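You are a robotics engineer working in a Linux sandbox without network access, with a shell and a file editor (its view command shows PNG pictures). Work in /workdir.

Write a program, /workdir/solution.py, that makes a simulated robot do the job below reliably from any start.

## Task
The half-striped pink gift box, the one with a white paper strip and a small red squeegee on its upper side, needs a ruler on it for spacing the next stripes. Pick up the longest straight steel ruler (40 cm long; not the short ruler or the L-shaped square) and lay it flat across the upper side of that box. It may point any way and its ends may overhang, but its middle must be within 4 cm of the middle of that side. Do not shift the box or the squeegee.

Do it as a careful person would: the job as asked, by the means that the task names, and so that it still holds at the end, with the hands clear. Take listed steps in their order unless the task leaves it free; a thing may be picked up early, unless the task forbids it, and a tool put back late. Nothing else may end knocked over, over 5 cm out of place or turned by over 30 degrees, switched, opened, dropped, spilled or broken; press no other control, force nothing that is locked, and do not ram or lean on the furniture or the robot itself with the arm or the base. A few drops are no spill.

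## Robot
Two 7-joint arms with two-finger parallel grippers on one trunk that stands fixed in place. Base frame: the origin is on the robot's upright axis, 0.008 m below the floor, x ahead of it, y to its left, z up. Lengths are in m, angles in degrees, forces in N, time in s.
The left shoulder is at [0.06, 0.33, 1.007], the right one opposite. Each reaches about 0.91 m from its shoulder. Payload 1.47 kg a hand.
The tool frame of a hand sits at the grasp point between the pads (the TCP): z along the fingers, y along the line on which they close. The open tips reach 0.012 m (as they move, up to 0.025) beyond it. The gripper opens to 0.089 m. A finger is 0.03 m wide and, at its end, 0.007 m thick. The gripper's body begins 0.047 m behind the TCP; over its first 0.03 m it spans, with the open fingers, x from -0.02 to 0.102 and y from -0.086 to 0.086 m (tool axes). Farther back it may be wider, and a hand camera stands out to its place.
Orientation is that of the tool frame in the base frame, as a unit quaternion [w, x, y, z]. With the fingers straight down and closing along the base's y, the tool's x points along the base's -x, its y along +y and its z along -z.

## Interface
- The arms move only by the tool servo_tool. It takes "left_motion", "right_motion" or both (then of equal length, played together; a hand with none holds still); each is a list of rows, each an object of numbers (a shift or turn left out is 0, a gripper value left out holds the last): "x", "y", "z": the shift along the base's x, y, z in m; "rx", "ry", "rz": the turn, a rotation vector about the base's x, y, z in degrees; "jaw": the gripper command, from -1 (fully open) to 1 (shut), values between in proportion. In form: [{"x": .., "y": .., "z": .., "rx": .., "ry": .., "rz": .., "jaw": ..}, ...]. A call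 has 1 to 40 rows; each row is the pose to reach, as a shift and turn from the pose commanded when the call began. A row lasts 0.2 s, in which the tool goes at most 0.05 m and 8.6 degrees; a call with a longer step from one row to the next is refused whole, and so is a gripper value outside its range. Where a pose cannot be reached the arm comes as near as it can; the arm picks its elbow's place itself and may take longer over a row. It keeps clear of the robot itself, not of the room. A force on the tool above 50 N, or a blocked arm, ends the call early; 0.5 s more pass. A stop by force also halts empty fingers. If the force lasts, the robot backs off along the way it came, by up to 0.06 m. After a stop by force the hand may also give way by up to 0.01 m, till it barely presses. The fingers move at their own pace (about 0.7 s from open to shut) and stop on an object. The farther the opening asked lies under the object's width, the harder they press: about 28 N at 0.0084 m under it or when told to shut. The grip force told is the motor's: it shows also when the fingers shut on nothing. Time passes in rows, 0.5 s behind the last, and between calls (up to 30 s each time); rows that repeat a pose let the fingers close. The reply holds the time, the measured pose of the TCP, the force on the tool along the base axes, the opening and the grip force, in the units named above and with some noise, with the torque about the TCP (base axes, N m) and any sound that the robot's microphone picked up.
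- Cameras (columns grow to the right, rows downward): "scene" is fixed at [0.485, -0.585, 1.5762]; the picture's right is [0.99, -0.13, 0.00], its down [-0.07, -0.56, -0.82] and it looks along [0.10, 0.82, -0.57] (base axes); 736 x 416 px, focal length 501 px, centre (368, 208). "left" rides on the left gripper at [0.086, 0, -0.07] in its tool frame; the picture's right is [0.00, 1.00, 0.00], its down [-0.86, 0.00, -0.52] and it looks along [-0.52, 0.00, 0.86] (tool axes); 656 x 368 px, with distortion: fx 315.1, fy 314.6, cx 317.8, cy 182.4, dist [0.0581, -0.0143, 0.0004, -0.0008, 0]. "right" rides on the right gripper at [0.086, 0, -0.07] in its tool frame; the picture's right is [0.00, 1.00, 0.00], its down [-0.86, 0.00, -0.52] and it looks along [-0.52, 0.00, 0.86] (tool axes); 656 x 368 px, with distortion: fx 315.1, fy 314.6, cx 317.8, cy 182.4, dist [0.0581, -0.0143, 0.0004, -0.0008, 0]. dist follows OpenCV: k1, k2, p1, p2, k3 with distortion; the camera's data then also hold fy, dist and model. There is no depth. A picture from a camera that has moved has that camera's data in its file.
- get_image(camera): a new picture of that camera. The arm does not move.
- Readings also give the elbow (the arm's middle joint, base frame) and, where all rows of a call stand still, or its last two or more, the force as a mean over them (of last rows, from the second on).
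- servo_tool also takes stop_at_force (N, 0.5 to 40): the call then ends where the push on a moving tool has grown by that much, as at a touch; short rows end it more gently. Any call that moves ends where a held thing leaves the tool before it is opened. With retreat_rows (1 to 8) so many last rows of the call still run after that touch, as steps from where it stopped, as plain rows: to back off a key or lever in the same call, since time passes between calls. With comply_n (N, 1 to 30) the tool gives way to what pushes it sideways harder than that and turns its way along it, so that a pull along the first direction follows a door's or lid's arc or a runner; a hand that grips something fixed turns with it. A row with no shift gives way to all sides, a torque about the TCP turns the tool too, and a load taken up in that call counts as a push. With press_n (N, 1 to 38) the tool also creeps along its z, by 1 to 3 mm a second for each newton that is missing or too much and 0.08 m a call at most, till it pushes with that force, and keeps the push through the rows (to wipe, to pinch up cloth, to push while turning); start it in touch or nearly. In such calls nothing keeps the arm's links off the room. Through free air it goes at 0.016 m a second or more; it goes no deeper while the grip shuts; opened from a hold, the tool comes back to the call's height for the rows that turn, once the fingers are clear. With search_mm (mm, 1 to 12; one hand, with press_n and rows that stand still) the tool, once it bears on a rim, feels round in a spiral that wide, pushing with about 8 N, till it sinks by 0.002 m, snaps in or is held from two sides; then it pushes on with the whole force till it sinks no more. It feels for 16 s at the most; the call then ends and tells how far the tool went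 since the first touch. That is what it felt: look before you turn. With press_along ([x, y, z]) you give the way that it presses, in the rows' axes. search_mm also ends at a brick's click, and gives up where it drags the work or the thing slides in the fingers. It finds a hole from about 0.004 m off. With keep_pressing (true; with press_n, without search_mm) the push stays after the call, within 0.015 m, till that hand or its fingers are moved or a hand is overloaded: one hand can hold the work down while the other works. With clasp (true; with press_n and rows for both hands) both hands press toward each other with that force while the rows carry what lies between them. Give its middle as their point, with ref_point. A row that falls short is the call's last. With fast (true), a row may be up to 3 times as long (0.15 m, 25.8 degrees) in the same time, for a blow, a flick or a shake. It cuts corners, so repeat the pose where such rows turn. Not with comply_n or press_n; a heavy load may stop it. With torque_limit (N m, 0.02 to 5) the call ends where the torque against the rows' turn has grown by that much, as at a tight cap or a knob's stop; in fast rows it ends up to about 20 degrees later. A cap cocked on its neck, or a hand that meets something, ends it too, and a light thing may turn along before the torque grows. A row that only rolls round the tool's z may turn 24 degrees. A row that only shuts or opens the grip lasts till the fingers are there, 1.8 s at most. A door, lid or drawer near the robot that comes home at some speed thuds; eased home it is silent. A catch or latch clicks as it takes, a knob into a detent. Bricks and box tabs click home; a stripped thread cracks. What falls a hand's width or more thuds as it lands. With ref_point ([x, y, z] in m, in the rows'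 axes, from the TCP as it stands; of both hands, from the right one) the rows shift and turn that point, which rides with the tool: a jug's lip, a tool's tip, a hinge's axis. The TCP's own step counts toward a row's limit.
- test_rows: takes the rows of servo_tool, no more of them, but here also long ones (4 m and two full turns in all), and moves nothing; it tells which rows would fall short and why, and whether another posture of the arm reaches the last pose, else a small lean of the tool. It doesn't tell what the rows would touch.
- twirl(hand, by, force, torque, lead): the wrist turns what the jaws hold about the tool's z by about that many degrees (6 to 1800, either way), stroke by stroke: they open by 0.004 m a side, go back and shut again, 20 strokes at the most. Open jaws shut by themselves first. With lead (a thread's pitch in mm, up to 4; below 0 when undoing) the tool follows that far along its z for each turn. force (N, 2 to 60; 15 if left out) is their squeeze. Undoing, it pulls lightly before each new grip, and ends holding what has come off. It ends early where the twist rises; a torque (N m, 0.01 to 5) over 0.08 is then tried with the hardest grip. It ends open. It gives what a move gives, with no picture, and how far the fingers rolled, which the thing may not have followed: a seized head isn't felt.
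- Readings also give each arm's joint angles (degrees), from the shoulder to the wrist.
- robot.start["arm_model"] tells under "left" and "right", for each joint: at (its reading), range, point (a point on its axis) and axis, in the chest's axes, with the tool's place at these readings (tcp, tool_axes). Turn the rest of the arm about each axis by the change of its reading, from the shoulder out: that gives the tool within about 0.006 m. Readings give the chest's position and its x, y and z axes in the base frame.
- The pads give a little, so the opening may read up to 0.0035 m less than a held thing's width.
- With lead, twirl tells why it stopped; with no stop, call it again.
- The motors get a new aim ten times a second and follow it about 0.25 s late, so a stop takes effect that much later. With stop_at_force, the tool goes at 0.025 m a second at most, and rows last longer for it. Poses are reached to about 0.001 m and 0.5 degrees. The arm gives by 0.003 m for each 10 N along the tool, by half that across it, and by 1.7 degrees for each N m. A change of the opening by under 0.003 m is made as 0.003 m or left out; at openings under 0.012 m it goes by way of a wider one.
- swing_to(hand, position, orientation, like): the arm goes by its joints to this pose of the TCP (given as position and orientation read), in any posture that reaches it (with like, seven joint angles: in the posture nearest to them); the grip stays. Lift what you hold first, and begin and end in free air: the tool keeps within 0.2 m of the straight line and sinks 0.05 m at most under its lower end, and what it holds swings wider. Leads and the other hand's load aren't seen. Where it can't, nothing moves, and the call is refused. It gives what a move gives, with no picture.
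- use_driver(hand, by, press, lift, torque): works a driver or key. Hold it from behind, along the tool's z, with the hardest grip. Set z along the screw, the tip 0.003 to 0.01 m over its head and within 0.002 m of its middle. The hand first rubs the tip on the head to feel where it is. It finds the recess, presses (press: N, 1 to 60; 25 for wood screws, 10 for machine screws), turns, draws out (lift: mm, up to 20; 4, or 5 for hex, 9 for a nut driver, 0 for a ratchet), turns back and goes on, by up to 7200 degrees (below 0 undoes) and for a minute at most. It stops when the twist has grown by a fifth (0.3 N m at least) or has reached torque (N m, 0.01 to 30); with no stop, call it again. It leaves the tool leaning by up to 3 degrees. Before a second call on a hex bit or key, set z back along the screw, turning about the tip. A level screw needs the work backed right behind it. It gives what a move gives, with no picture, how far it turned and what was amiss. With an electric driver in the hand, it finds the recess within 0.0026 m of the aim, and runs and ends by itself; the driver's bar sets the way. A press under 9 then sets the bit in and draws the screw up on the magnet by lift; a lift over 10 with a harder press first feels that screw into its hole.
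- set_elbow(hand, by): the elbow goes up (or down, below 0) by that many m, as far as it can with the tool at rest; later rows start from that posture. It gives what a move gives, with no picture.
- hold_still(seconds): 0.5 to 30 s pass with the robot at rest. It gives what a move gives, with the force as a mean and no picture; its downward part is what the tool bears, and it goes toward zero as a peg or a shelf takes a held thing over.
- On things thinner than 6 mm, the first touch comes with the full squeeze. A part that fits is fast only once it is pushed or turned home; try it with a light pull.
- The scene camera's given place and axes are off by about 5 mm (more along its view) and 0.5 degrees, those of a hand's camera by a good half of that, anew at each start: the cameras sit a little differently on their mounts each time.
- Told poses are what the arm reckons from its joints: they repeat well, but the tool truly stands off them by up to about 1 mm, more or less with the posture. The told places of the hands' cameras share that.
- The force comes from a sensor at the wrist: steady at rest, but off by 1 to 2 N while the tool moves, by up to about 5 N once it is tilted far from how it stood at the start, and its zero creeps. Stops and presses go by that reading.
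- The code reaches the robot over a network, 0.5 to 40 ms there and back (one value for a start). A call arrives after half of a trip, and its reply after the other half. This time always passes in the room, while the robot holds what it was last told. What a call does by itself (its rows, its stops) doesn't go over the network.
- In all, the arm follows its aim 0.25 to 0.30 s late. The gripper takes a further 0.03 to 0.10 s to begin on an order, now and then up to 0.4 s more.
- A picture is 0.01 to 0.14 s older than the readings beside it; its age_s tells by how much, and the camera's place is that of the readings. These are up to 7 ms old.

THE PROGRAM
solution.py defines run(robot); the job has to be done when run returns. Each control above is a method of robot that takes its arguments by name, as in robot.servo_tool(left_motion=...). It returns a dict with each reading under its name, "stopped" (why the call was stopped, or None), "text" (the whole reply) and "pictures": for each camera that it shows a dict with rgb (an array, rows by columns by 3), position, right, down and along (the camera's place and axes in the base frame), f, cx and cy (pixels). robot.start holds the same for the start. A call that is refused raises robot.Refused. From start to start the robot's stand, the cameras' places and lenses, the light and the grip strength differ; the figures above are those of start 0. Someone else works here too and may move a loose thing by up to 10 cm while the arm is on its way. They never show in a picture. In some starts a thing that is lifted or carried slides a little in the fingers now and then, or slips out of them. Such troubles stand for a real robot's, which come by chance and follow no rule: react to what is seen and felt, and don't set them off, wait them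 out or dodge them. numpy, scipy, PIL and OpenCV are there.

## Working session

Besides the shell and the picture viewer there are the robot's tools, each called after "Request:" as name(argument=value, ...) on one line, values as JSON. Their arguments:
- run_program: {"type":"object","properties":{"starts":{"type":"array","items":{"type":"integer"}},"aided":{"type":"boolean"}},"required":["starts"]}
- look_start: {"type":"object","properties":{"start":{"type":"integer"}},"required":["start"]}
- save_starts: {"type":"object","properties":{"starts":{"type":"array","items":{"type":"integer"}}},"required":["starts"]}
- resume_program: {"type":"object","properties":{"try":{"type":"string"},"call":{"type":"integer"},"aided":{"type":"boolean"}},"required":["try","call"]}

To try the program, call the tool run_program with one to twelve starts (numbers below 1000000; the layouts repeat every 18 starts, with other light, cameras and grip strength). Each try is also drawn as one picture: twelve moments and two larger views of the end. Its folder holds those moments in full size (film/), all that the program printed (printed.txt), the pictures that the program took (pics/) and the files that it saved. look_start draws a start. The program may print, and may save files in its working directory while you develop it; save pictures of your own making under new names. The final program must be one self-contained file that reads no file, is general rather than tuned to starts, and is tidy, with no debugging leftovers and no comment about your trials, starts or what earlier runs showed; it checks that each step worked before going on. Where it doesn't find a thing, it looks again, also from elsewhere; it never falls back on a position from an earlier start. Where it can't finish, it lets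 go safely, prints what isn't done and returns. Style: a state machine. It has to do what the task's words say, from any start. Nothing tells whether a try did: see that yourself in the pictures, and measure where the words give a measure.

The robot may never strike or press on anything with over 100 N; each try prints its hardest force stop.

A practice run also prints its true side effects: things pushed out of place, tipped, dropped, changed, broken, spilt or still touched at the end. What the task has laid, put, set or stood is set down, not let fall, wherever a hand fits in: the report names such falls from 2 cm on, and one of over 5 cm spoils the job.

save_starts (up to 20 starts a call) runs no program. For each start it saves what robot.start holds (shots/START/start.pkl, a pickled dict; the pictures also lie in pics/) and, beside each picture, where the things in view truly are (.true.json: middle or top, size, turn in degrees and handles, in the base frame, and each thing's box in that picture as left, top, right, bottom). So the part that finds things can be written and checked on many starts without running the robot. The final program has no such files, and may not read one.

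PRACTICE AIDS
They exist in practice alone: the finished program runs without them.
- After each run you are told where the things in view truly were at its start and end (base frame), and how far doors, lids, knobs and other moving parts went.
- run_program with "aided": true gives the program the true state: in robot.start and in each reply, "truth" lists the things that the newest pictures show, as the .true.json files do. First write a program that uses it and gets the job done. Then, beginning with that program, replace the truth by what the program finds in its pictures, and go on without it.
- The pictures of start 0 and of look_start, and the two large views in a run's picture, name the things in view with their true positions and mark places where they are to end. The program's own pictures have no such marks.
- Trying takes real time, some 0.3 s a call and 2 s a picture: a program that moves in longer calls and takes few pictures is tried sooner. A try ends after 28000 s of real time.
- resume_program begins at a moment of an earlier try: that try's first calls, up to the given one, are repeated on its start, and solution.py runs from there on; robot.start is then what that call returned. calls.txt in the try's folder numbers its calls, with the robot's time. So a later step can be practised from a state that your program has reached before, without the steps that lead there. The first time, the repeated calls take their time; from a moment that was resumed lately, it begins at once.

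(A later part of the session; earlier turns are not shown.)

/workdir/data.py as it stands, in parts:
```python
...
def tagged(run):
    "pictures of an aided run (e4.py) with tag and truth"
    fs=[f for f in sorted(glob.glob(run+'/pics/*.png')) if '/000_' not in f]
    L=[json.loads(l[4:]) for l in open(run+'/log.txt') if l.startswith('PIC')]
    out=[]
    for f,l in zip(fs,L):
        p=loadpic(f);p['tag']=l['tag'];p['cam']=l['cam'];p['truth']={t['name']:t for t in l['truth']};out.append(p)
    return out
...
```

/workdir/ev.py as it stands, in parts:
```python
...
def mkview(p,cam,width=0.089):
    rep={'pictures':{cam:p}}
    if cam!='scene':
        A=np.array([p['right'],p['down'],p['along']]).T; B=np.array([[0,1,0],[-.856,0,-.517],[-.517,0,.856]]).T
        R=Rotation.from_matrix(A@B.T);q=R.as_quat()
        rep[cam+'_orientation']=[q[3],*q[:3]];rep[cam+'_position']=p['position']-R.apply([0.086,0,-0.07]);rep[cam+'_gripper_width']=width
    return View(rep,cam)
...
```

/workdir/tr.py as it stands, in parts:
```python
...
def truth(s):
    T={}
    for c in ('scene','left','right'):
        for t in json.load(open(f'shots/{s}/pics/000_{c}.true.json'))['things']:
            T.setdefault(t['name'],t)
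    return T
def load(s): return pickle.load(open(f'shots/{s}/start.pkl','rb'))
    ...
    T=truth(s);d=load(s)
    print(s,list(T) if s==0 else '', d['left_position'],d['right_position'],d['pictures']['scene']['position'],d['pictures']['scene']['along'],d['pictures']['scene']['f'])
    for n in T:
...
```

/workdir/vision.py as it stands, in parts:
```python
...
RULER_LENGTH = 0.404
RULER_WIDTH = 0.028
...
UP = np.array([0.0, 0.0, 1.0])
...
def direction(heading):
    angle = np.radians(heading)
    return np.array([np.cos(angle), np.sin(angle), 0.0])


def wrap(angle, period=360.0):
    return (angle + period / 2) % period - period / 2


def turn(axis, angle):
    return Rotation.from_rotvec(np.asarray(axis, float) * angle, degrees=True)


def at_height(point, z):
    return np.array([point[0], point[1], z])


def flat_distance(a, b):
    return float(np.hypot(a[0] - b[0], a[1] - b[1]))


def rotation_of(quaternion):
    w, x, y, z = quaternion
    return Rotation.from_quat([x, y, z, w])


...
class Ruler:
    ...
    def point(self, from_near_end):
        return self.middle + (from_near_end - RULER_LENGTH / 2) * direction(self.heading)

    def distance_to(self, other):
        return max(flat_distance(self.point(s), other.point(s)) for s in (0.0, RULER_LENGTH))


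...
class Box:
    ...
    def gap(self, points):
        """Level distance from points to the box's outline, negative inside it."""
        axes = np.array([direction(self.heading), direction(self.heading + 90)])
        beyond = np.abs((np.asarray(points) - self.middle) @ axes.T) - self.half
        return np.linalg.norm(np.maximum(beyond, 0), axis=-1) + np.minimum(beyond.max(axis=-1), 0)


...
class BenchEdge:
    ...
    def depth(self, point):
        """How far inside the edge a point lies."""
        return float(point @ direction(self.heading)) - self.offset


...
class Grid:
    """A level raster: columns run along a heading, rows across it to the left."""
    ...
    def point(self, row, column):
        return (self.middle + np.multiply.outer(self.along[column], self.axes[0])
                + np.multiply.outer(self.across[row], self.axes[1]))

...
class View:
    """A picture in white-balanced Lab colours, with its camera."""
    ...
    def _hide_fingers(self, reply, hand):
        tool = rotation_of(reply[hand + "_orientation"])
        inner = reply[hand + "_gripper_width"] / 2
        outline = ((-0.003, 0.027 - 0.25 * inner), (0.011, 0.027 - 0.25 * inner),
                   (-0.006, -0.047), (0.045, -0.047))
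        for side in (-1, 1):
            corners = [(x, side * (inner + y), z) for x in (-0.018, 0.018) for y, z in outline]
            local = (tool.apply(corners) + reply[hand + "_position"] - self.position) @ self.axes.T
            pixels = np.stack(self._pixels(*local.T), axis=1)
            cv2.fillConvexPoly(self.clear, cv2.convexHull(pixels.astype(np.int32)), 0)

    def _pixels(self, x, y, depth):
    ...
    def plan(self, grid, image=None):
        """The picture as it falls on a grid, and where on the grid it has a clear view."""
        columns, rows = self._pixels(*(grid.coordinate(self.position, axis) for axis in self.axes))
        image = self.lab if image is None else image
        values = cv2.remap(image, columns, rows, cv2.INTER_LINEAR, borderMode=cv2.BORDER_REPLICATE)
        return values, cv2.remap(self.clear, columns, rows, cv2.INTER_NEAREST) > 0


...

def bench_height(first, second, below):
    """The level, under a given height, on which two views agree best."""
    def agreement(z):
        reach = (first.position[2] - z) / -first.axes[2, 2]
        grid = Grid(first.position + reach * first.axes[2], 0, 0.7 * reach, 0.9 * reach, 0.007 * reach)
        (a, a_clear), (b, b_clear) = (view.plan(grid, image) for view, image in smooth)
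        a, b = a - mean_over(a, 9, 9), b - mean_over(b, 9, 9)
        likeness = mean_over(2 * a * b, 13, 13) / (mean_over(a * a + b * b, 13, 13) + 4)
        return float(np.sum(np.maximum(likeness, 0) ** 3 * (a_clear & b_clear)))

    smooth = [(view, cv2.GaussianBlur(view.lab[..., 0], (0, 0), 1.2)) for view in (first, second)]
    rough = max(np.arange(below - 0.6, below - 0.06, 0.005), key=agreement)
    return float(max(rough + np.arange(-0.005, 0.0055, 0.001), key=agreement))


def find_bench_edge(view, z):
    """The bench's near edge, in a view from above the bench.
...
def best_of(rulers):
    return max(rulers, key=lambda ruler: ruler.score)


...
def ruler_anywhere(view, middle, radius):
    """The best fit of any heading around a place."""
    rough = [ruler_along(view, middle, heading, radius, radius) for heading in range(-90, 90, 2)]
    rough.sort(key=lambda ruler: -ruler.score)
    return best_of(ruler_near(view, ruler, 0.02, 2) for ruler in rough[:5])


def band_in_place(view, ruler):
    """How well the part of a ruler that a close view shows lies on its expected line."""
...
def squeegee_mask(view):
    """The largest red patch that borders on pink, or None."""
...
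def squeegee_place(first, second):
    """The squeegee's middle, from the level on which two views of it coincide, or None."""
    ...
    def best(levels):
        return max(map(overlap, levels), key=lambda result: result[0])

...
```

```bash
cd /workdir; cat > neg.py <<'E'
from ev import *
def hide(v,t):
    g=Ruler(np.array(t['centre']),t['yaw']+180);n=direction(g.heading+90)
    P=np.array([g.point(s)+k*n for s in(-.02,.43) for k in(-.03,.03)])
    px=np.stack(v._pixels(*((P-v.position)@v.axes.T).T),1);cv2.fillConvexPoly(v.clear,cv2.convexHull(px.astype(np.int32)),0)
o=[]
for s in range(18):
    d=tr.load(s);t=tr.truth(s)['long steel ruler']
    v=View(d,sys.argv[1]);hide(v,t);r=ruler_anywhere(v,[0.65,-0.15,t['centre'][2]],0.35);o.append((round(r.score,2),s,(r.middle-t['centre'])[:2].round(2).tolist(),r.heading))
print(sys.argv[1],sorted(o)[-5:])
if sys.argv[1]=='right':
  o=[];h=[]
  for s in S:
    for p in tagged(f'runs/005_start{s}'):
        t=p['truth'].get('long steel ruler')
        if p['tag']=='look':
            v=mkview(p,'right');hide(v,t);r=ruler_anywhere(v,t['centre'],0.3);o.append((round(r.score,2),s,(r.middle-t['centre'])[:2].round(2).tolist(),r.heading))
        if p['tag']=='hover':
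            h.append([round(band_in_place(mkview(p,'right',0),Ruler(np.array(t['centre'])+[0,dy,0],t['yaw']+180)),2) for dy in(-.07,-.03,.03,.06)])
  print(sorted(o)[-4:],np.max(h,0))
E
python3 neg.py right & python3 neg.py scene; wait
python3 - <<'E'
s=open('/workdir/vision.py').read()
s=s.replace('''def bench_height(first, second, below):
    """The level, under a given height, on which two views agree best."""''','''def bench_height(first, second):
    """The level on which two views agree best, or None if no level stands out."""''')
s=s.replace('''    rough = max(np.arange(below - 0.6, below - 0.06, 0.005), key=agreement)
    return float(max(rough + np.arange(-0.005, 0.0055, 0.001), key=agreement))''','''    levels = min(first.position[2], second.position[2]) - np.arange(0.25, 0.8, 0.005)
    scores = np.array([agreement(z) for z in levels])
    if scores.max() < 2 * np.median(scores):
        return None
    return float(max(levels[scores.argmax()] + np.arange(-0.005, 0.0055, 0.001), key=agreement))''')
open('/workdir/vision.py','w').write(s)
E
cat > control.py <<'E'


# ---------------------------------------------------------------- the hands

RIGHT_SHOULDER = np.array([0.06, -0.33, 1.007])
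WRIST_REACH = 0.635         # from the shoulder, with the elbow still a little bent
WRIST_BEHIND_TCP = 0.247
WRIST_OFF_AXIS = 0.076
TIP_BEYOND_TCP = 0.0245     # with the fingers shut
TIP_HALF_SIZE = (0.015, 0.007)
FULLY_OPEN = 0.089
FINGERS_DOWN = rotation_of([0, 0, 1, 0])


class CannotFinish(Exception):
    """The job can't be carried on; the message says why."""


def pointing_down(heading, pitch=0.0):
    """Fingers down, the camera looking toward the heading and raised by the pitch."""
    return turn(UP, heading) * turn([0, -1, 0], pitch) * FINGERS_DOWN


def pointing_level(heading):
    """Fingers level along the heading, one above the other, the camera on their left."""
    return turn(UP, heading - 90) * turn([1, 0, 0], 90) * FINGERS_DOWN


def wrist_place(position, rotation):
    axis = rotation.apply(UP)
    behind = position - WRIST_BEHIND_TCP * axis
    inward = RIGHT_SHOULDER - behind
    inward -= (inward @ axis) * axis
    return behind + WRIST_OFF_AXIS * inward / np.linalg.norm(inward)


def in_reach(position, rotation):
    return np.linalg.norm(wrist_place(position, rotation) - RIGHT_SHOULDER) < WRIST_REACH


def room_beside(box, position, rotation):
    """The gap between the box and the shut right hand, taken as a row of balls."""
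    balls = [(position - behind * rotation.apply(UP), radius)
             for behind, radius in ((-0.02, 0.017), (0.047, 0.032), (0.09, 0.052), (0.15, 0.052), (0.22, 0.052))]
    balls.append((wrist_place(position, rotation), 0.065))
    return min(box.gap(middle) - radius for middle, radius in balls)


class Hand:
    def __init__(self, robot, side):
        self.robot, self.side, self.reply = robot, side, robot.start

    @property
    def position(self):
        return np.array(self.reply[self.side + "_position"], float)

    @property
    def rotation(self):
        return rotation_of(self.reply[self.side + "_orientation"])

    @property
    def opening(self):
        return self.reply[self.side + "_gripper_width"]

    def move(self, position=None, rotation=None, step=0.03, swing=6.0, opening=None, rest=0, **options):
        """Go in a straight line by `step` and `swing` a row; tells whether it ran without a stop."""
        position = self.position if position is None else np.asarray(position, float)
        rotation = self.rotation if rotation is None else rotation
        change = np.r_[position - self.position, (rotation * self.rotation.inv()).as_rotvec(degrees=True)]
        count = max(1, int(np.ceil(max(np.linalg.norm(change[:3]) / step, np.linalg.norm(change[3:]) / swing))))
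        jaw = {} if opening is None else {"jaw": 1 - 2 * opening / FULLY_OPEN}
        for first in range(0, count + rest, 40):
            shares = [(min(row + 1, count) - min(first, count)) / count
                      for row in range(first, min(first + 40, count + rest))]
            rows = [dict(zip(("x", "y", "z", "rx", "ry", "rz"), (share * change).tolist()), **jaw)
                    for share in shares]
            self.reply = self.robot.servo_tool(**{self.side + "_motion": rows}, **options)
            if self.reply["stopped"]:
                return False
        return True

    def arrive(self, position, rotation=None, **options):
        """Move, and tell whether the hand got there."""
        return self.move(position, rotation, **options) and np.linalg.norm(self.position - position) < 0.006

    def feel_down(self, distance, force):
        """Sink until a touch is felt twice at the same height; tells whether that happened."""
        goal, touched = self.position - distance * UP, None
        for _ in range(8):
            if self.move(goal, step=0.001, stop_at_force=force):
                return False
            if touched is not None and touched - self.position[2] < 0.0015:
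                return True
            touched = self.position[2]
        return False

    def set_opening(self, opening):
        self.move(opening=opening, rest=3)

    def swing(self, position, rotation, posture):
        x, y, z, w = rotation.as_quat().tolist()
        self.reply = self.robot.swing_to(hand=self.side, position=[float(v) for v in position],
                                         orientation=[w, x, y, z], like=list(posture))

    def settle(self):
        """Come to rest; gives the mean force on the tool."""
        self.reply = self.robot.hold_still(seconds=0.5)
        return np.array(self.reply[self.side + "_force"], float)

    def look(self):
        self.settle()
        return View(self.robot.get_image(camera=self.side), self.side)


# ---------------------------------------------------------------- planning

OVERHANG = 0.09             # of the ruler over the bench's edge, for the grip
OVERHANG_RANGE = (0.076, 0.125)
SKEW = 14.0                 # of the ruler against the square to that edge
SKEW_RANGE = (-3.0, 32.0)
GRIP_FROM_END = 0.03
HAND_TO_BENCH = 80.0        # headings of the level hand that keep its body off an edge
HAND_TO_BOX = 68.0


@dataclass
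class Stroke:
    """A slide of the ruler under the shut fingertips."""
    start: np.ndarray       # the TCP with the tips on the ruler
    rotation: Rotation
    shift: np.ndarray
    swing: float
    outcome: Ruler


def ready_for_grip(ruler, edge):
    return (OVERHANG_RANGE[0] <= -edge.depth(ruler.point(0)) <= OVERHANG_RANGE[1]
            and SKEW_RANGE[0] <= ruler.heading - edge.heading <= SKEW_RANGE[1])


def pressing_pose(spot, heading, tilt, lean):
    """The pose that puts the lowest part of the shut tips on a spot.

    Tilt points the fingers outward for more reach; lean moves the hand's body to the right.
    """
    rotation = (turn(direction(heading), lean) * turn(direction(heading - 90), tilt)
                * pointing_down(heading + 90))
    downhill = rotation.inv().apply(-UP)[:2]
    lowest = np.r_[np.sign(np.round(downhill, 2)) * TIP_HALF_SIZE, TIP_BEYOND_TCP]
    return spot - rotation.apply(lowest), rotation


def plan_stroke(ruler, edge, box):
    """The most useful stroke that is in reach, presses over the bench and clears the box, or None."""
    skew = ruler.heading - edge.heading
    aligned = SKEW_RANGE[0] + 2 <= skew <= SKEW_RANGE[1] - 2
    options = []
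    for place, tilt, lean, veer in product(np.arange(0.02, 0.21, 0.01), (0, 15, 30), (0, 15), (0, 12, 25)):
        spot = ruler.point(place)
        if aligned:
            way = direction(ruler.heading + veer)
            pull = min(edge.depth(ruler.point(0)) + OVERHANG, edge.depth(spot) - 0.03)
            shift, swing = -pull * way / (way @ direction(edge.heading)), 0.0
            worth = abs(pull) - 0.1 * abs(place - 0.12) - 0.5 * max(place - 0.13, 0)
        else:
            # A bar that is pushed sideways on a rough top pivots beyond its middle.
            arm = np.hypot(RULER_LENGTH / 2 - place, RULER_LENGTH / 2)
            swing = float(np.clip(SKEW - skew, -30, 30))
            shift = arm * (direction(ruler.heading) - direction(ruler.heading + swing))
            shift -= 0.004 * veer * direction(ruler.heading + swing)
            worth = 0.2 - abs(place - 0.04)
        start, rotation = pressing_pose(spot, float(np.clip(ruler.heading, -30, 60)), tilt, lean)
        poses = [(start + share * shift, turn(UP, share * swing) * rotation) for share in np.linspace(0, 1, 9)]
        if (min(edge.depth(spot), edge.depth(spot + shift)) < 0.025
                or not all(in_reach(*pose) for pose in (poses[0], poses[-1]))
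                or any(room_beside(box, *pose) < 0.005 for pose in poses)):
            continue
        heading = ruler.heading + swing
        outcome = Ruler(spot + shift + (RULER_LENGTH / 2 - place) * direction(heading), heading)
        options.append((worth - 0.007 * tilt - 0.01 * lean - 0.004 * veer,
                        Stroke(start, rotation, shift, swing, outcome)))
    return max(options, key=lambda option: option[0])[1] if options else None


def finger_gap(box, position, rotation):
    """The gap between the box's outline and the fingers and body of the level hand."""
    outline = [(0.015, 0, TIP_BEYOND_TCP), (-0.015, 0, TIP_BEYOND_TCP), (-0.02, 0, -0.047),
               (-0.04, 0, -0.08), (-0.045, 0, -0.15)]
    return float(box.gap(position + rotation.apply(outline)).min())


def laying_pose(box, held, position, rotation):
    """Where a hand that holds the ruler like this has to go, at its present height, to lay it on the box."""
    fingers = rotation.apply(UP)
    grip_angle = wrap(np.degrees(np.arctan2(fingers[1], fingers[0])) - held.heading)
    heading = box.heading - np.clip(grip_angle - HAND_TO_BOX, 0, 20)
    left = direction(heading + 90)
    beside = (box.squeegee - box.middle) @ left
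    away = -np.sign(beside.mean())
    middle = box.middle + away * np.clip(RULER_WIDTH / 2 + 0.02 + (away * beside).max(), 0.006, 0.02) * left
    swing = turn(UP, heading - held.heading)
    goal = at_height(middle + swing.apply(position - held.middle), position[2])
    for _ in range(12):
        if finger_gap(box, goal, swing * rotation) < 0.02:
            goal -= 0.002 * direction(heading)
    return goal, swing * rotation


# ---------------------------------------------------------------- the job

RULER_SEEN = 0.48           # least scores that count as a find
BAND_SEEN = 0.4
PRESS_FORCE = 3.0
CARRY_CLEARANCE = 0.04
PLACE_TOLERANCE = 0.03
STAGING = np.array([0.40, -0.28, 1.2])          # free air in front of the right shoulder
ELBOW_UP = (8, -10, 0, 110, 0, 80, 98)          # leaves the wrist free to turn from upright to level
BENCH_STATIONS = ((0.50, -0.18), (0.62, -0.38), (0.45, -0.50))
BOX_STATIONS = ((0.37, 0.21, 8), (0.30, 0.10, -10), (0.30, 0.40, 25))


class State(Enum):
    MEASURE_BENCH = auto()
    FIND_BOX = auto()
    STAGE_HAND = auto()
    FIND_RULER = auto()
    SLIDE = auto()
    GRIP = auto()
    LIFT = auto()
    CARRY = auto()
    SET_DOWN = auto()
    CHECK = auto()
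    RECOVER = auto()
    DONE = auto()


class Job:
    """Each state is the method of its name, which returns the next state."""

    MOST_VISITS = {State.FIND_RULER: 24, State.SLIDE: 16}

    def __init__(self, robot):
        self.robot = robot
        self.left, self.right = Hand(robot, "left"), Hand(robot, "right")
        self.bench_z = None         # level of the ruler on the bench
        self.bench_felt = False
        self.edge = None
        self.box = None
        self.ruler = None           # where it lay when last seen, or should lie now
        self.on_box = False
        self.doubted = None         # a place at which a close look missed the ruler
        self.press_force = PRESS_FORCE
        self.in_hand = None         # the ruler and the hand's pose at one moment of the grip
        self.taken_at = None

    def run(self):
        state, visits = State.MEASURE_BENCH, dict.fromkeys(State, 0)
        try:
            while state is not State.DONE:
                visits[state] += 1
                if visits[state] > self.MOST_VISITS.get(state, 8):
                    raise CannotFinish("this step keeps failing")
                state = getattr(self, state.name.lower())()
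        except (CannotFinish, self.robot.Refused) as reason:
            print(f"Not done: the ruler is not confirmed on the middle of the box ({state.name}: {reason}).")
            self.let_go_safely()

    # ------------------------------------------------------------ states

    def measure_bench(self):
        first = View(self.robot.start, "right")
        for offset in ((0, -0.02, 0), (0.06, 0.04, 0.03), (-0.05, 0.04, 0.06)):
            self.right.move(STAGING + offset, pointing_down(-12))
            second = self.right.look()
            self.bench_z = bench_height(first, second)
            if self.bench_z is not None:
                return State.FIND_BOX
            first = second
        raise CannotFinish("the bench top is not to be seen")

    def find_box(self):
        self.box = self.search_box()
        if self.box is None:
            raise CannotFinish("no pink box with a red squeegee is to be seen")
        return State.STAGE_HAND

    def stage_hand(self):
        place = at_height(STAGING, max(self.box.middle[2] + 0.07, self.bench_z + 0.3))
        self.right.move(at_height(self.right.position, place[2]))
        if not self.right.arrive(place, opening=FULLY_OPEN):
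            return State.STAGE_HAND
        self.right.swing(place, pointing_down(90), ELBOW_UP)
        return State.FIND_RULER

    def find_ruler(self):
        for guess in self.ruler_guesses():
            view = self.look_from_above(guess.middle - 0.13 * direction(90))
            ruler = ruler_near(view, guess, 0.05, 6)
            if ruler.score < RULER_SEEN + 0.12:
                ruler = best_of([ruler, ruler_anywhere(view, guess.middle, 0.2)])
            if ruler.score < RULER_SEEN:
                continue
            self.edge = find_bench_edge(view, self.bench_z - 0.004) or self.edge
            if self.edge is not None:
                self.ruler, self.on_box = ruler, False
                return State.GRIP if self.bench_felt and ready_for_grip(ruler, self.edge) else State.SLIDE
        raise CannotFinish("the long ruler or the bench's edge is not to be seen")

    def slide(self):
        hand = self.right
        stroke = plan_stroke(self.ruler, self.edge, self.box)
        if stroke is None:
            raise CannotFinish("the ruler lies out of reach or too close to the box")
        aside = 0.08 * UP - 0.04 * direction(self.edge.heading + 90)
        if not hand.arrive(stroke.start + aside, stroke.rotation, opening=0.0, rest=2):
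            return State.STAGE_HAND
        if self.box_has_moved(self.left.look()):
            self.refresh_box()
        elif hand.arrive(stroke.start + 0.022 * UP, stroke.rotation, step=0.005, stop_at_force=4):
            self.press_and_pull(stroke)
        hand.move(hand.position + 0.015 * UP, step=0.004)
        hand.move(hand.position + aside)
        return State.FIND_RULER

    def grip(self):
        hand = self.right
        spot, rotation = self.grip_pose()
        before = spot - 0.065 * rotation.apply(UP)
        if not self.on_box:
            hand.move(before + 0.18 * UP, rotation, opening=0.04)
        if (hand.arrive(before + 0.08 * UP, rotation, opening=0.04)
                and self.ruler_still_there()
                and hand.arrive(before + 0.04 * UP, rotation, step=0.02)
                and hand.arrive(before, rotation, step=0.005, stop_at_force=5)):
            if hand.arrive(spot, rotation, step=0.005, stop_at_force=4):
                hand.set_opening(0.0)
                if self.holds_ruler():
                    self.in_hand = self.ruler, hand.position, hand.rotation
                    self.taken_at = spot, rotation
                    return State.LIFT
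                hand.set_opening(0.04)
            hand.move(before, step=0.01)
        print("No grip on the ruler; looking for it again.")
        return State.RECOVER

    def lift(self):
        hand = self.right
        spot, rotation = self.taken_at
        arrived = hand.arrive(spot + 0.02 * UP, rotation, step=0.005)
        if arrived and self.holds_ruler() and not self.on_box:
            clear_of_box = spot - 0.03 * direction(self.edge.heading + 90)
            arrived = (hand.arrive(clear_of_box + 0.07 * UP, rotation, step=0.015)
                       and hand.arrive(at_height(clear_of_box, self.carry_height()), rotation, step=0.02))
        if not self.holds_ruler():
            return State.RECOVER
        if not arrived:
            raise CannotFinish("the arm was stopped while lifting")
        return State.CARRY

    def carry(self):
        hand = self.right
        hand.move(at_height(hand.position, self.carry_height()), step=0.01)
        view = self.left.look()
        if self.box_has_moved(view):
            self.carry_aside()
            self.refresh_box()
        goal, rotation = laying_pose(self.box, self.held_ruler(), hand.position, hand.rotation)
        arrived = hand.arrive(goal, rotation, step=0.015, swing=2.0)
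        if not self.holds_ruler():
            return State.RECOVER
        return State.SET_DOWN if arrived else State.CARRY

    def set_down(self):
        hand = self.right
        hand.move(at_height(hand.position, self.box.middle[2] + 0.025), step=0.005)
        view = self.left.look()
        if not self.holds_ruler():
            return State.RECOVER
        if self.box_has_moved(view):
            return State.CARRY
        expected = self.held_ruler()
        seen = ruler_near(view, expected, 0.11, 35)
        if seen.score >= RULER_SEEN and seen.distance_to(expected) > 0.016:
            print("The ruler has shifted in the fingers; aiming again.")
            self.in_hand = seen, hand.position, hand.rotation
            return State.CARRY
        if not hand.feel_down(0.05, 2.5):
            return State.CARRY if self.holds_ruler() else State.RECOVER
        self.ruler = self.held_ruler()
        self.release()
        return State.CHECK

    def check(self):
        ruler = self.ruler_on_box()
        if ruler is None:
            self.ruler = None
            return State.STAGE_HAND
        self.ruler, self.on_box = ruler, True
        miss = flat_distance(ruler.middle, self.box.middle)
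        if miss > PLACE_TOLERANCE:
            print(f"The ruler lies {100 * miss:.1f} cm off the middle of the box; taking it again.")
            return State.GRIP
        self.right.move(self.right.position - 0.06 * direction(self.box.heading) + 0.05 * UP)
        print(f"Done: the ruler lies on the box, {100 * miss:.1f} cm from the middle of its upper side.")
        return State.DONE

    def recover(self):
        if self.in_hand is not None:
            print("The ruler has left the fingers; looking for it again.")
            self.on_box = self.right.position[2] > self.box.middle[2] - 0.01
            self.release()
        return State.CHECK if self.on_box else State.STAGE_HAND

    # ------------------------------------------------------------ looking

    def search_box(self):
        """Find the box from pairs of views, and leave the left camera watching it."""
        height = max(self.robot.start["left_position"][2], self.bench_z + 0.52)
        for x, y, heading in BOX_STATIONS:
            views = []
            for side in (0.07, -0.07):
                self.left.move([x, y + side, height], pointing_down(heading, 15))
                views.append(self.left.look())
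            squeegee = squeegee_place(*views)
            if squeegee is None:
                continue
            box = find_box(views, squeegee - 0.003 * UP)
            if box is not None:
                return find_box([self.watch_box(box, 0.0)], box.middle) or box
        return None

    def watch_box(self, box, around):
        heading = box.heading - 15 + around
        self.left.move(box.middle - 0.23 * direction(heading) + 0.24 * UP, pointing_down(heading, 14))
        return self.left.look()

    def box_has_moved(self, view):
        """Whether the squeegee, which rides on the box, has left its place."""
        mask = squeegee_mask(view)
        if mask is None:
            return True
        grid = Grid(self.box.middle, 0, 0.45, 0.45)
        points = grid.point(*np.nonzero(np.multiply(*view.plan(grid, mask)) > 0.5))
        return len(points) == 0 or flat_distance(points.mean(axis=0), self.box.squeegee.mean(axis=0)) > 0.012

    def refresh_box(self):
        print("The box or the squeegee is not where it was; measuring again.")
        box = find_box([self.left.look()], self.box.middle)
        box = (box and find_box([self.watch_box(box, 0.0)], box.middle)) or self.search_box()
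        if box is None:
            raise CannotFinish("the box is no longer to be seen")
        self.box = box

    def look_from_above(self, place):
        rotation = pointing_down(90)
        position = at_height(place, max(self.bench_z + 0.3, self.box.middle[2] + 0.045))
        position[0] = max(position[0], STAGING[0] + 0.1)
        while not in_reach(position + 0.02 * UP, rotation) and position[0] > STAGING[0]:
            position[0] -= 0.01
        self.right.move(position, rotation)
        self.right.set_opening(FULLY_OPEN)
        return self.right.look()

    def ruler_guesses(self):
        """Places worth a look from above: the expected one first, then finds in wider views."""
        def wide_views():
            yield View(self.robot.get_image(camera="scene"), "scene")
            for station in BENCH_STATIONS:
                yield self.look_from_above(station)
            yield View(self.robot.get_image(camera="scene"), "scene")

        if self.ruler is not None:
            yield replace(self.ruler, middle=at_height(self.ruler.middle, self.bench_z))
        for view in wide_views():
            ruler = ruler_anywhere(view, at_height(RIGHT_SHOULDER + 0.62 * direction(18), self.bench_z), 0.35)
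            if ruler.score >= RULER_SEEN - 0.08:
                yield ruler

    def ruler_still_there(self):
        """A last close look; it is overruled once a full view has shown the ruler there again."""
        confirmed = self.doubted is not None and self.doubted.distance_to(self.ruler) < 0.012
        if confirmed or band_in_place(self.right.look(), self.ruler) >= BAND_SEEN:
            self.doubted = None
            return True
        print("A close look doesn't show the ruler where it was.")
        self.doubted = self.ruler
        return False

    def ruler_on_box(self):
        for around in (0, 25, -20, 0):
            view = self.watch_box(self.box, around)
            ruler = ruler_anywhere(view, self.box.middle, float(self.box.half.min()) - 0.04)
            if ruler.score >= RULER_SEEN:
                return ruler
        return None

    # ------------------------------------------------------------ handling

    def press_and_pull(self, stroke):
        hand = self.right
        idle_force = hand.settle()[2]
        if not hand.feel_down(0.045, 2.0):
            return
        self.bench_z += hand.position[2] - stroke.start[2]
        self.bench_felt = True
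        self.ruler = replace(self.ruler, middle=at_height(self.ruler.middle, self.bench_z))
        if not self.ruler_still_there():
            return
        press = {"press_n": float(np.clip(self.press_force + idle_force, 1, 12)), "press_along": [0, 0, -1]}
        hand.move(rest=2, **press)
        hand.move(hand.position + stroke.shift, turn(UP, stroke.swing) * hand.rotation,
                  step=0.006, swing=2.0, **press)
        self.ruler = stroke.outcome

    def grip_pose(self):
        if not self.on_box:
            return self.ruler.point(GRIP_FROM_END), pointing_level(self.edge.heading + HAND_TO_BENCH)
        rotation = pointing_level(self.box.heading + HAND_TO_BOX)
        for place in np.arange(GRIP_FROM_END, 0.004, -0.002):
            if finger_gap(self.box, self.ruler.point(place), rotation) > 0.008:
                return self.ruler.point(place), rotation
        raise CannotFinish("the ruler lies on the box with too little overhang to take it again")

    def holds_ruler(self):
        return 0.0003 <= self.right.opening < 0.01

    def held_ruler(self):
        ruler, position, rotation = self.in_hand
        change = self.right.rotation * rotation.inv()
        along = change.apply(direction(ruler.heading))
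        middle = self.right.position + change.apply(ruler.middle - position)
        return Ruler(at_height(middle, self.right.position[2]), float(np.degrees(np.arctan2(along[1], along[0]))))

    def carry_height(self):
        return self.box.middle[2] + CARRY_CLEARANCE

    def carry_aside(self):
        """Take the held ruler out of the left camera's view of the box."""
        left = direction(self.box.heading + 90)
        over = (self.held_ruler().middle - self.box.middle) @ left + self.box.half[1] + 0.12
        self.right.move(self.right.position - max(over, 0) * direction(self.edge.heading + 90), step=0.015)

    def release(self):
        self.right.set_opening(0.03)
        self.in_hand = None
        self.right.move(self.right.position - 0.08 * self.right.rotation.apply(UP), step=0.01)

    def let_go_safely(self):
        """Put a held ruler back where it was taken, and raise the hand."""
        hand = self.right
        try:
            if self.in_hand is not None and self.holds_ruler():
                spot, rotation = self.taken_at
                height = max(hand.position[2], spot[2]) + 0.02
                hand.move(at_height(hand.position, height), step=0.01)
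                hand.move(at_height(spot, height), rotation, step=0.015, swing=2.0)
                hand.move(spot + 0.02 * UP, step=0.005, stop_at_force=4)
                hand.feel_down(0.035, 2.5)
                self.release()
            hand.move(hand.position + 0.06 * UP, step=0.01)
        except self.robot.Refused as reason:
            print(f"The hand could not be withdrawn: {reason}")


def run(robot):
    Job(robot).run()
E
cat > dev.py <<'E'


import builtins as _b
_LOG=open('log.txt','w')
np.set_printoptions(suppress=True,precision=4,linewidth=200)
def _log(*a): _b.print(*a,file=_LOG,flush=True)
def print(*a): _b.print(*a); _log('SAY',*a)
def _wrapf(name,fmt=lambda r:r):
    f=globals()[name]
    def g(*a,**k):
        r=f(*a,**k); _log('  ',name,fmt(r) if r is not None else None); return r
    globals()[name]=g
for _n in ('bench_height','find_bench_edge','band_in_place','squeegee_place','ruler_anywhere'): _wrapf(_n)
_wrapf('find_box',lambda b:(b.middle,round(b.heading,1),b.half*2))
_wrapf('plan_stroke',lambda s:(s.start,s.rotation.apply(UP),s.shift,s.swing))
_rn=ruler_near
def ruler_near(v,g,shift,swing):
    r=_rn(v,g,shift,swing)
    if swing>2: _log('   ruler_near',r,'off',round(r.distance_to(g),4))
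    return r
def _wraps(n):
    f=getattr(Job,n)
    def g(self):
        _log('STATE',n); return f(self)
    setattr(Job,n,g)
for _s in State:
    if _s is not State.DONE: _wraps(_s.name.lower())
_mv=Hand.move
def _move(self,*a,**k):
    r=_mv(self,*a,**k);p=self.reply;s=self.side
    _log('      mv',s[0],p['time'],self.position,'F',p[s+'_force'],'w',self.opening,p[s+'_grasp_force'],np.round(p[s+'_joint angles']).astype(int),(p['stopped'] or '')[11:70]);return r
Hand.move=_move
E
cat vision.py control.py dev.py > solution.py; cd /tmp && python3 /workdir/solution.py
```

```text
scene [(0.29, 9, [-0.31, -0.16], -85.0), (0.31, 0, [-0.33, 0.12], 87.25), (0.31, 8, [-0.23, 0.24], -74.25), (0.35, 1, [-0.33, -0.14], 82.75), (0.4, 5, [-0.31, -0.09], -85.0)]
right [(0.28, 7, [-0.3, -0.09], 83.75), (0.3, 4, [-0.3, -0.1], 84.0), (0.3, 11, [-0.29, -0.14], -87.75), (0.3, 14, [-0.29, -0.13], -90.5), (0.35, 15, [-0.3, -0.12], 89.0)]
[(0.25, 6, [-0.29, 0.01], 86.25), (0.27, 2, [-0.28, -0.06], -86.25), (0.27, 4, [-0.28, 0.01], 84.0), (0.28, 5, [-0.28, -0.07], -86.5)] [0.09 0.18 0.55 0.51]
```

Request:
run_program(starts=[8,10])

```text
start 8: the program crashed; ended at 3 s after 3 calls; force stops 0; side effects: none; picture: runs/006_start8/film.png
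truly, at the start (base frame, m): long steel ruler middle [0.74, -0.105, 0.81], turned -173.0 degrees; gift box upper side top [0.648, 0.098, 1.08], turned -70.0 degrees; glued strip end middle [0.466, 0.196, 1.04], its own corners [[0.44, 0.186, 1.027], [0.492, 0.205, 1.027], [0.492, 0.205, 1.052], [0.44, 0.186, 1.052]], 38% lying open; glued strip end middle [0.468, 0.196, 0.985], its own corners [[0.444, 0.187, 0.973], [0.492, 0.205, 0.973], [0.492, 0.205, 0.998], [0.444, 0.187, 0.998]], 38% lying open; glued strip middle [0.598, 0.23, 1.079], its own corners [[0.767, 0.303, 1.077], [0.42, 0.18, 1.078], [0.428, 0.157, 1.078], [0.775, 0.28, 1.077]], 100% lying open; glued strip end middle [0.464, 0.195, 0.931], its own corners [[0.437, 0.184, 0.918], [0.492, 0.205, 0.918], [0.492, 0.205, 0.943], [0.437, 0.184, 0.943]], 42% lying open; red squeegee middle [0.648, 0.224, 1.082], turned -70.0 degrees; glued strip end middle [0.466, 0.195, 0.876], its own corners [[0.44, 0.186, 0.864], [0.492, 0.205, 0.864], [0.492, 0.205, 0.889], [0.44, 0.186, 0.889]], 34% lying open; half-striped gift box middle [0.641, 0.117, 0.943], turned -70.0 degrees; glued strip end middle [0.725, 0.291, 1.04], its own corners [[0.696, 0.281, 1.027], [0.753, 0.302, 1.027], [0.753, 0.302, 1.052], [0.696, 0.281, 1.052]], 42% lying open
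truly, at the end (base frame, m): long steel ruler middle [0.74, -0.105, 0.81], turned -173.0 degrees; gift box upper side top [0.648, 0.098, 1.08], turned -70.0 degrees; glued strip end middle [0.466, 0.196, 1.04], its own corners [[0.44, 0.186, 1.027], [0.492, 0.205, 1.027], [0.492, 0.205, 1.052], [0.44, 0.186, 1.052]], 38% lying open; glued strip end middle [0.468, 0.196, 0.985], its own corners [[0.444, 0.187, 0.973], [0.492, 0.205, 0.973], [0.492, 0.205, 0.998], [0.444, 0.187, 0.998]], 38% lying open; glued strip middle [0.598, 0.23, 1.079], its own corners [[0.767, 0.303, 1.077], [0.42, 0.18, 1.078], [0.428, 0.157, 1.078], [0.775, 0.28, 1.077]], 100% lying open; glued strip end middle [0.464, 0.195, 0.931], its own corners [[0.437, 0.184, 0.918], [0.492, 0.205, 0.918], [0.492, 0.205, 0.943], [0.437, 0.184, 0.943]], 42% lying open; red squeegee middle [0.648, 0.224, 1.082], turned -70.0 degrees; glued strip end middle [0.466, 0.195, 0.876], its own corners [[0.44, 0.186, 0.864], [0.492, 0.205, 0.864], [0.492, 0.205, 0.889], [0.44, 0.186, 0.889]], 34% lying open; paper scrap middle [0.42, -0.335, 0.807], its own corners [[0.432, -0.325, 0.807], [0.407, -0.328, 0.807], [0.409, -0.345, 0.807], [0.434, -0.342, 0.807]], 100% lying open; half-striped gift box middle [0.641, 0.117, 0.943], turned -70.0 degrees; glued strip end middle [0.725, 0.291, 1.04], its own corners [[0.696, 0.281, 1.027], [0.753, 0.302, 1.027], [0.753, 0.302, 1.052], [0.696, 0.281, 1.052]], 42% lying open
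Traceback (most recent call last):
  File "solution.py", line 948, in run
    Job(robot).run()
    ~~~~~~~~~~~~~~^^
  File "solution.py", line 645, in run
    state = getattr(self, state.name.lower())()
  File "solution.py", line 972, in g
    _log('STATE',n); return f(self)
                            ~^^^^^^
  File "solution.py", line 656, in measure_bench
    second = self.right.look()
  File "solution.py", line 494, in look
    return View(self.robot.get_image(camera=self.side), self.side)
  File "solution.py", line 120, in __init__
    self._hide_fingers(reply, camera)
    ~~~~~~~~~~~~~~~~~~^^^^^^^^^^^^^^^
  File "solution.py", line 134, in _hide_fingers
    tool = rotation_of(reply[hand + "_orientation"])
                       ~~~~~^^^^^^^^^^^^^^^^^^^^^^^
KeyError: 'right_orientation'

start 10: the program crashed; ended at 4 s after 3 calls; force stops 0; side effects: none; picture: runs/006_start10/film.png
truly, at the start (base frame, m): long steel ruler middle [0.764, 0.026, 0.812], turned -165.0 degrees; gift box upper side top [0.642, 0.213, 1.082], turned -61.0 degrees; glued strip end middle [0.448, 0.283, 1.042], its own corners [[0.424, 0.27, 1.03], [0.472, 0.296, 1.03], [0.472, 0.296, 1.055], [0.424, 0.27, 1.055]], 38% lying open; glued strip end middle [0.45, 0.284, 0.988], its own corners [[0.428, 0.271, 0.975], [0.472, 0.296, 0.975], [0.472, 0.296, 1.0], [0.428, 0.271, 1.0]], 38% lying open; glued strip middle [0.573, 0.336, 1.081], its own corners [[0.73, 0.433, 1.08], [0.405, 0.261, 1.08], [0.417, 0.239, 1.081], [0.742, 0.411, 1.08]], 100% lying open; glued strip end middle [0.447, 0.281, 0.933], its own corners [[0.421, 0.267, 0.921], [0.472, 0.296, 0.921], [0.472, 0.296, 0.946], [0.421, 0.267, 0.946]], 42% lying open
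truly, at the end (base frame, m): long steel ruler middle [0.764, 0.026, 0.812], turned -165.0 degrees; gift box upper side top [0.642, 0.213, 1.082], turned -61.0 degrees; glued strip end middle [0.448, 0.283, 1.042], its own corners [[0.424, 0.27, 1.03], [0.472, 0.296, 1.03], [0.472, 0.296, 1.055], [0.424, 0.27, 1.055]], 38% lying open; glued strip end middle [0.45, 0.284, 0.988], its own corners [[0.428, 0.271, 0.975], [0.472, 0.296, 0.975], [0.472, 0.296, 1.0], [0.428, 0.271, 1.0]], 38% lying open; paper scrap middle [0.481, -0.249, 0.81], its own corners [[0.491, -0.237, 0.81], [0.466, -0.244, 0.809], [0.471, -0.26, 0.809], [0.496, -0.253, 0.81]], 100% lying open; glued strip middle [0.573, 0.336, 1.081], its own corners [[0.73, 0.433, 1.08], [0.405, 0.261, 1.08], [0.417, 0.239, 1.081], [0.742, 0.411, 1.08]], 100% lying open; glued strip end middle [0.447, 0.281, 0.933], its own corners [[0.421, 0.267, 0.921], [0.472, 0.296, 0.921], [0.472, 0.296, 0.946], [0.421, 0.267, 0.946]], 42% lying open
Traceback (most recent call last):
  File "solution.py", line 948, in run
    Job(robot).run()
    ~~~~~~~~~~~~~~^^
  File "solution.py", line 645, in run
    state = getattr(self, state.name.lower())()
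  File "solution.py", line 972, in g
    _log('STATE',n); return f(self)
                            ~^^^^^^
  File "solution.py", line 656, in measure_bench
    second = self.right.look()
  File "solution.py", line 494, in look
    return View(self.robot.get_image(camera=self.side), self.side)
  File "solution.py", line 120, in __init__
    self._hide_fingers(reply, camera)
    ~~~~~~~~~~~~~~~~~~^^^^^^^^^^^^^^^
  File "solution.py", line 134, in _hide_fingers
    tool = rotation_of(reply[hand + "_orientation"])
                       ~~~~~^^^^^^^^^^^^^^^^^^^^^^^
KeyError: 'right_orientation'
```

```bash
cd /workdir; sed -i 's/return View(self.robot.get_image(camera=self.side), self.side)/return View({**self.reply, **self.robot.get_image(camera=self.side)}, self.side)/' control.py; cat vision.py control.py dev.py > solution.py
```

```text
(no output)
```

Request:
run_program(starts=[8])

```text
start 8: the program ran to its end; ended at 107 s after 63 calls; force stops 0; side effects: none; picture: runs/007_start8/film.png
truly, at the start (base frame, m): long steel ruler middle [0.74, -0.105, 0.81], turned -173.0 degrees; gift box upper side top [0.648, 0.098, 1.08], turned -70.0 degrees; glued strip end middle [0.466, 0.196, 1.04], its own corners [[0.44, 0.186, 1.027], [0.492, 0.205, 1.027], [0.492, 0.205, 1.052], [0.44, 0.186, 1.052]], 38% lying open; glued strip end middle [0.468, 0.196, 0.985], its own corners [[0.444, 0.187, 0.973], [0.492, 0.205, 0.973], [0.492, 0.205, 0.998], [0.444, 0.187, 0.998]], 38% lying open; glued strip middle [0.598, 0.23, 1.079], its own corners [[0.767, 0.303, 1.077], [0.42, 0.18, 1.078], [0.428, 0.157, 1.078], [0.775, 0.28, 1.077]], 100% lying open; glued strip end middle [0.464, 0.195, 0.931], its own corners [[0.437, 0.184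, 0.918], [0.492, 0.205, 0.918], [0.492, 0.205, 0.943], [0.437, 0.184, 0.943]], 42% lying open; red squeegee middle [0.648, 0.224, 1.082], turned -70.0 degrees; glued strip end middle [0.466, 0.195, 0.876], its own corners [[0.44, 0.186, 0.864], [0.492, 0.205, 0.864], [0.492, 0.205, 0.889], [0.44, 0.186, 0.889]], 34% lying open; half-striped gift box middle [0.641, 0.117, 0.943], turned -70.0 degrees; glued strip end middle [0.725, 0.291, 1.04], its own corners [[0.696, 0.281, 1.027], [0.753, 0.302, 1.027], [0.753, 0.302, 1.052], [0.696, 0.281, 1.052]], 42% lying open
truly, at the end (base frame, m): long steel ruler middle [0.63, 0.111, 1.08], turned -161.0 degrees; gift box upper side top [0.648, 0.097, 1.08], turned -70.0 degrees; glued strip end middle [0.466, 0.195, 1.04], its own corners [[0.44, 0.186, 1.027], [0.492, 0.205, 1.027], [0.492, 0.205, 1.052], [0.44, 0.186, 1.052]], 38% lying open; glued strip end middle [0.468, 0.196, 0.985], its own corners [[0.444, 0.187, 0.973], [0.492, 0.205, 0.973], [0.492, 0.205, 0.998], [0.444, 0.187, 0.998]], 38% lying open; glued strip end middle [0.464, 0.195, 0.931], its own corners [[0.437, 0.184, 0.918], [0.492, 0.205, 0.918], [0.492, 0.205, 0.943], [0.437, 0.184, 0.943]], 42% lying open; glued strip middle [0.598, 0.23, 1.079], its own corners [[0.767, 0.303, 1.077], [0.42, 0.18, 1.078], [0.428, 0.157, 1.078], [0.775, 0.28, 1.077]], 100% lying open; glued strip end middle [0.466, 0.195, 0.876], its own corners [[0.44, 0.186, 0.864], [0.492, 0.205, 0.864], [0.492, 0.205, 0.889], [0.44, 0.186, 0.889]], 34% lying open; red squeegee middle [0.648, 0.224, 1.082], turned -70.0 degrees; half-striped gift box middle [0.641, 0.117, 0.943], turned -70.0 degrees; paper offcut middle [0.671, -0.056, 0.807], its own corners [[0.683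, -0.035, 0.807], [0.647, -0.057, 0.807], [0.66, -0.078, 0.807], [0.695, -0.055, 0.807]], 100% lying open; paper scrap middle [0.42, -0.335, 0.807], its own corners [[0.432, -0.325, 0.807], [0.407, -0.328, 0.807], [0.409, -0.345, 0.807], [0.434, -0.342, 0.807]], 100% lying open
truly, parts that move: tool drawer slides from 0 (shut) to 300 (open) mm: 0 at the start, 0 to 0 on the way, 0 at the end
Done: the ruler lies on the box, 1.4 cm from the middle of its upper side.
```

```bash
cd /workdir; cut -c1-170 runs/007_start8/log.txt
```

```text
STATE measure_bench
      mv r 2.3 [ 0.4001 -0.3004  1.1995] F [0.4, 0.0, -0.2] w 0.0888 0.0 [  34  -22  -20   98   -8  103 -155] 
   bench_height 0.8162999999999999
STATE find_box
      mv l 5.4 [0.3701 0.28   1.3364] F [0.2, -0.5, -0.1] w 0.0888 0.0 [  56  -24  -22   76  -21  114 -147] 
      mv l 8.2 [0.37   0.1398 1.3364] F [-0.1, 0.1, 0.1] w 0.0888 0.1 [  58  -11  -13   66  -16  114 -135] 
   squeegee_place [0.6488 0.2301 1.0854]
   find_box (array([0.647 , 0.1196, 1.0824]), 20.2, array([0.2781, 0.2717]))
      mv l 10.8 [0.4174 0.0995 1.3226] F [0.0, -0.2, 0.3] w 0.0888 0.1 [  56    1  -17   57  -10  112 -141] 
   find_box (array([0.6441, 0.1272, 1.0824]), 20.3, array([0.2787, 0.2863]))
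STATE stage_hand
      mv r 12.9 [ 0.3992 -0.3003  1.1524] F [-0.1, -0.1, -0.1] w 0.0888 0.1 [  33  -26  -20  109   -9   96 -154] 
      mv r 13.6 [ 0.4008 -0.2796  1.1526] F [0.0, -0.1, -0.2] w 0.0888 0.0 [  34  -25  -18  109   -8   95 -151] 
STATE find_ruler
   ruler_anywhere Ruler(middle=array([ 0.7362, -0.1012,  0.8163]), heading=6.75, score=0.8476665019989014)
      mv r 23.5 [ 0.6257 -0.2317  1.1268] F [0.3, -0.1, -0.2] w 0.0888 0.1 [  7  25   5  58  -2  98 101] 
      mv r 24.8 [ 0.6255 -0.2318  1.1272] F [0.0, -0.2, 0.0] w 0.0888 0.0 [  6  24   5  58  -2  98 101] 
   ruler_near Ruler(middle=array([ 0.7429, -0.1064,  0.8163]), heading=7.0, score=0.8290992975234985) off 0.0091
   find_bench_edge BenchEdge(heading=-6.5, offset=0.42892164809290767)
STATE slide
   plan_stroke (array([ 0.6714, -0.1152,  0.8408]), array([ 0.,  0., -1.]), array([-0.2193, -0.0269, -0.    ]), 0.0)
      mv r 29.1 [ 0.6677 -0.1544  0.9207] F [0.0, -0.2, 0.2] w 0.0 17.0 [ 12  35   6  77  -4  69 101] 
      mv r 33.7 [ 0.6716 -0.1154  0.8635] F [0.2, -0.1, 0.2] w 0.0 16.8 [ 15  41   6  75  -5  64 105] 
      mv r 41.7 [ 0.6712 -0.1157  0.835 ] F [0.2, 0.0, 1.2] w 0.0 17.3 [ 16  43   6  77  -5  61 105] row 32 (right hand): the force on the tool changed by as mu
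      mv r 42.9 [ 0.6712 -0.1157  0.835 ] F [0.4, -0.1, 1.2] w 0.0 17.7 [ 16  43   6  77  -5  61 105] row 3 (right hand): the force on the tool changed by as muc
   band_in_place 0.8559784629128196
      mv r 45.2 [ 0.6713 -0.1157  0.8347] F [-1.0, -0.5, 3.6] w 0.0 16.7 [ 16  43   6  77  -5  61 105] 
      mv r 53.1 [ 0.4516 -0.1425  0.8328] F [1.2, -0.4, 2.4] w 0.0 16.4 [ 18   6   8 134  -2  40 110] 
      mv r 54.5 [ 0.452  -0.1427  0.8476] F [0.2, -0.1, -0.2] w 0.0 17.0 [ 18   4   8 134  -1  43 110] 
      mv r 55.7 [ 0.447  -0.1826  0.9263] F [-0.1, -0.1, -0.4] w 0.0 17.1 [ 15  -8   6 132   1  56 104] 
STATE find_ruler
      mv r 57.8 [ 0.5243 -0.2638  1.1282] F [0.2, 0.0, -0.1] w 0.0 17.0 [ 9 -1  0 91  0 89 98] 
      mv r 59.8 [ 0.524  -0.2629  1.128 ] F [0.0, -0.2, -0.2] w 0.0884 0.1 [ 9 -1  0 92  0 89 98] 
   ruler_near Ruler(middle=array([ 0.5273, -0.1309,  0.8105]), heading=7.25, score=0.714468240737915) off 0.0049
   find_bench_edge BenchEdge(heading=-5.5, offset=0.42208748006821994)
STATE grip
      mv r 66.0 [ 0.339  -0.2151  0.9904] F [-0.3, 0.2, 0.3] w 0.0396 0.0 [-11 -20 -22 166  73  93 123] 
      mv r 67.4 [ 0.3399 -0.2156  0.8907] F [-0.1, 0.0, 0.0] w 0.0396 0.1 [ -9  10 -22 161  76  96  99] 
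   band_in_place 0.7244176483154297
      mv r 69.7 [ 0.3398 -0.2154  0.8509] F [-0.3, 0.2, 0.2] w 0.0396 0.1 [-10  22 -20 157  78  98  91] 
      mv r 72.0 [ 0.3392 -0.2152  0.8105] F [-0.2, 0.1, 0.3] w 0.0396 0.1 [-10  32 -17 153  80  98  85] 
      mv r 75.4 [ 0.3564 -0.1526  0.8101] F [-0.3, 0.2, 0.4] w 0.0396 0.0 [ -3  31 -10 154  93  95  86] 
      mv r 77.2 [ 0.3564 -0.1526  0.8101] F [-0.4, 0.1, 0.4] w 0.0008 18.4 [ -3  31 -10 154  93  95  86] 
STATE lift
      mv r 78.7 [ 0.3568 -0.1527  0.8307] F [-0.1, 0.1, -0.8] w 0.0008 18.8 [ -3  25 -11 157  93  94  89] 
      mv r 80.1 [ 0.3534 -0.1826  0.8807] F [-0.3, 0.0, -1.0] w 0.0008 18.3 [ -6  12 -16 160  85  94  98] 
      mv r 83.3 [ 0.3539 -0.1823  1.1219] F [-0.1, 0.2, -0.4] w 0.0008 18.5 [ -8 -43 -12 162  82  88 151] 
STATE carry
      mv r 84.0 [ 0.354  -0.1823  1.1228] F [0.0, 0.0, -0.6] w 0.0008 18.4 [ -8 -43 -12 162  82  88 151] 
      mv r 89.3 [0.4736 0.0581 1.1231] F [0.0, -0.1, -0.5] w 0.0008 18.8 [ 11  -1  12 126 105  70 142] 
STATE set_down
      mv r 90.7 [0.473  0.0583 1.1064] F [-0.1, 0.2, -0.7] w 0.0008 17.9 [ 11   0  12 127 106  70 140] 
   ruler_near Ruler(middle=array([0.6466, 0.12  , 1.1064]), heading=19.26507766389603, score=0.6655497550964355) off 0.0132
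      mv r 98.9 [0.4735 0.0579 1.0796] F [-0.2, -0.4, 1.2] w 0.0008 18.9 [ 11   3  12 128 107  71 136] row 32 (right hand): the force on the tool changed by as mu
      mv r 100.0 [0.4734 0.0575 1.0796] F [-0.1, -0.2, 1.0] w 0.0008 18.0 [ 10   3  12 128 107  71 136] row 3 (right hand): the force on the tool changed by as muc
      mv r 101.6 [0.4734 0.0576 1.0796] F [-0.1, 0.2, 0.2] w 0.03 0.0 [ 10   3  12 128 107  71 136] 
      mv r 104.0 [ 0.4699 -0.022   1.079 ] F [0.0, 0.3, 0.3] w 0.03 0.0 [  4  -2   6 134  99  80 137] 
STATE check
      mv l 104.7 [0.4153 0.1061 1.3218] F [0.3, -0.4, -0.4] w 0.0888 0.0 [  56   -1  -17   59  -10  111 -141] 
   ruler_anywhere Ruler(middle=array([0.6351, 0.1159, 1.0824]), heading=19.0, score=0.7511311173439026)
      mv r 107.3 [ 0.4135 -0.0427  1.1286] F [-0.1, 0.4, 0.4] w 0.03 0.1 [  4 -19   4 143  97  82 145] 
SAY Done: the ruler lies on the box, 1.4 cm from the middle of its upper side.
```

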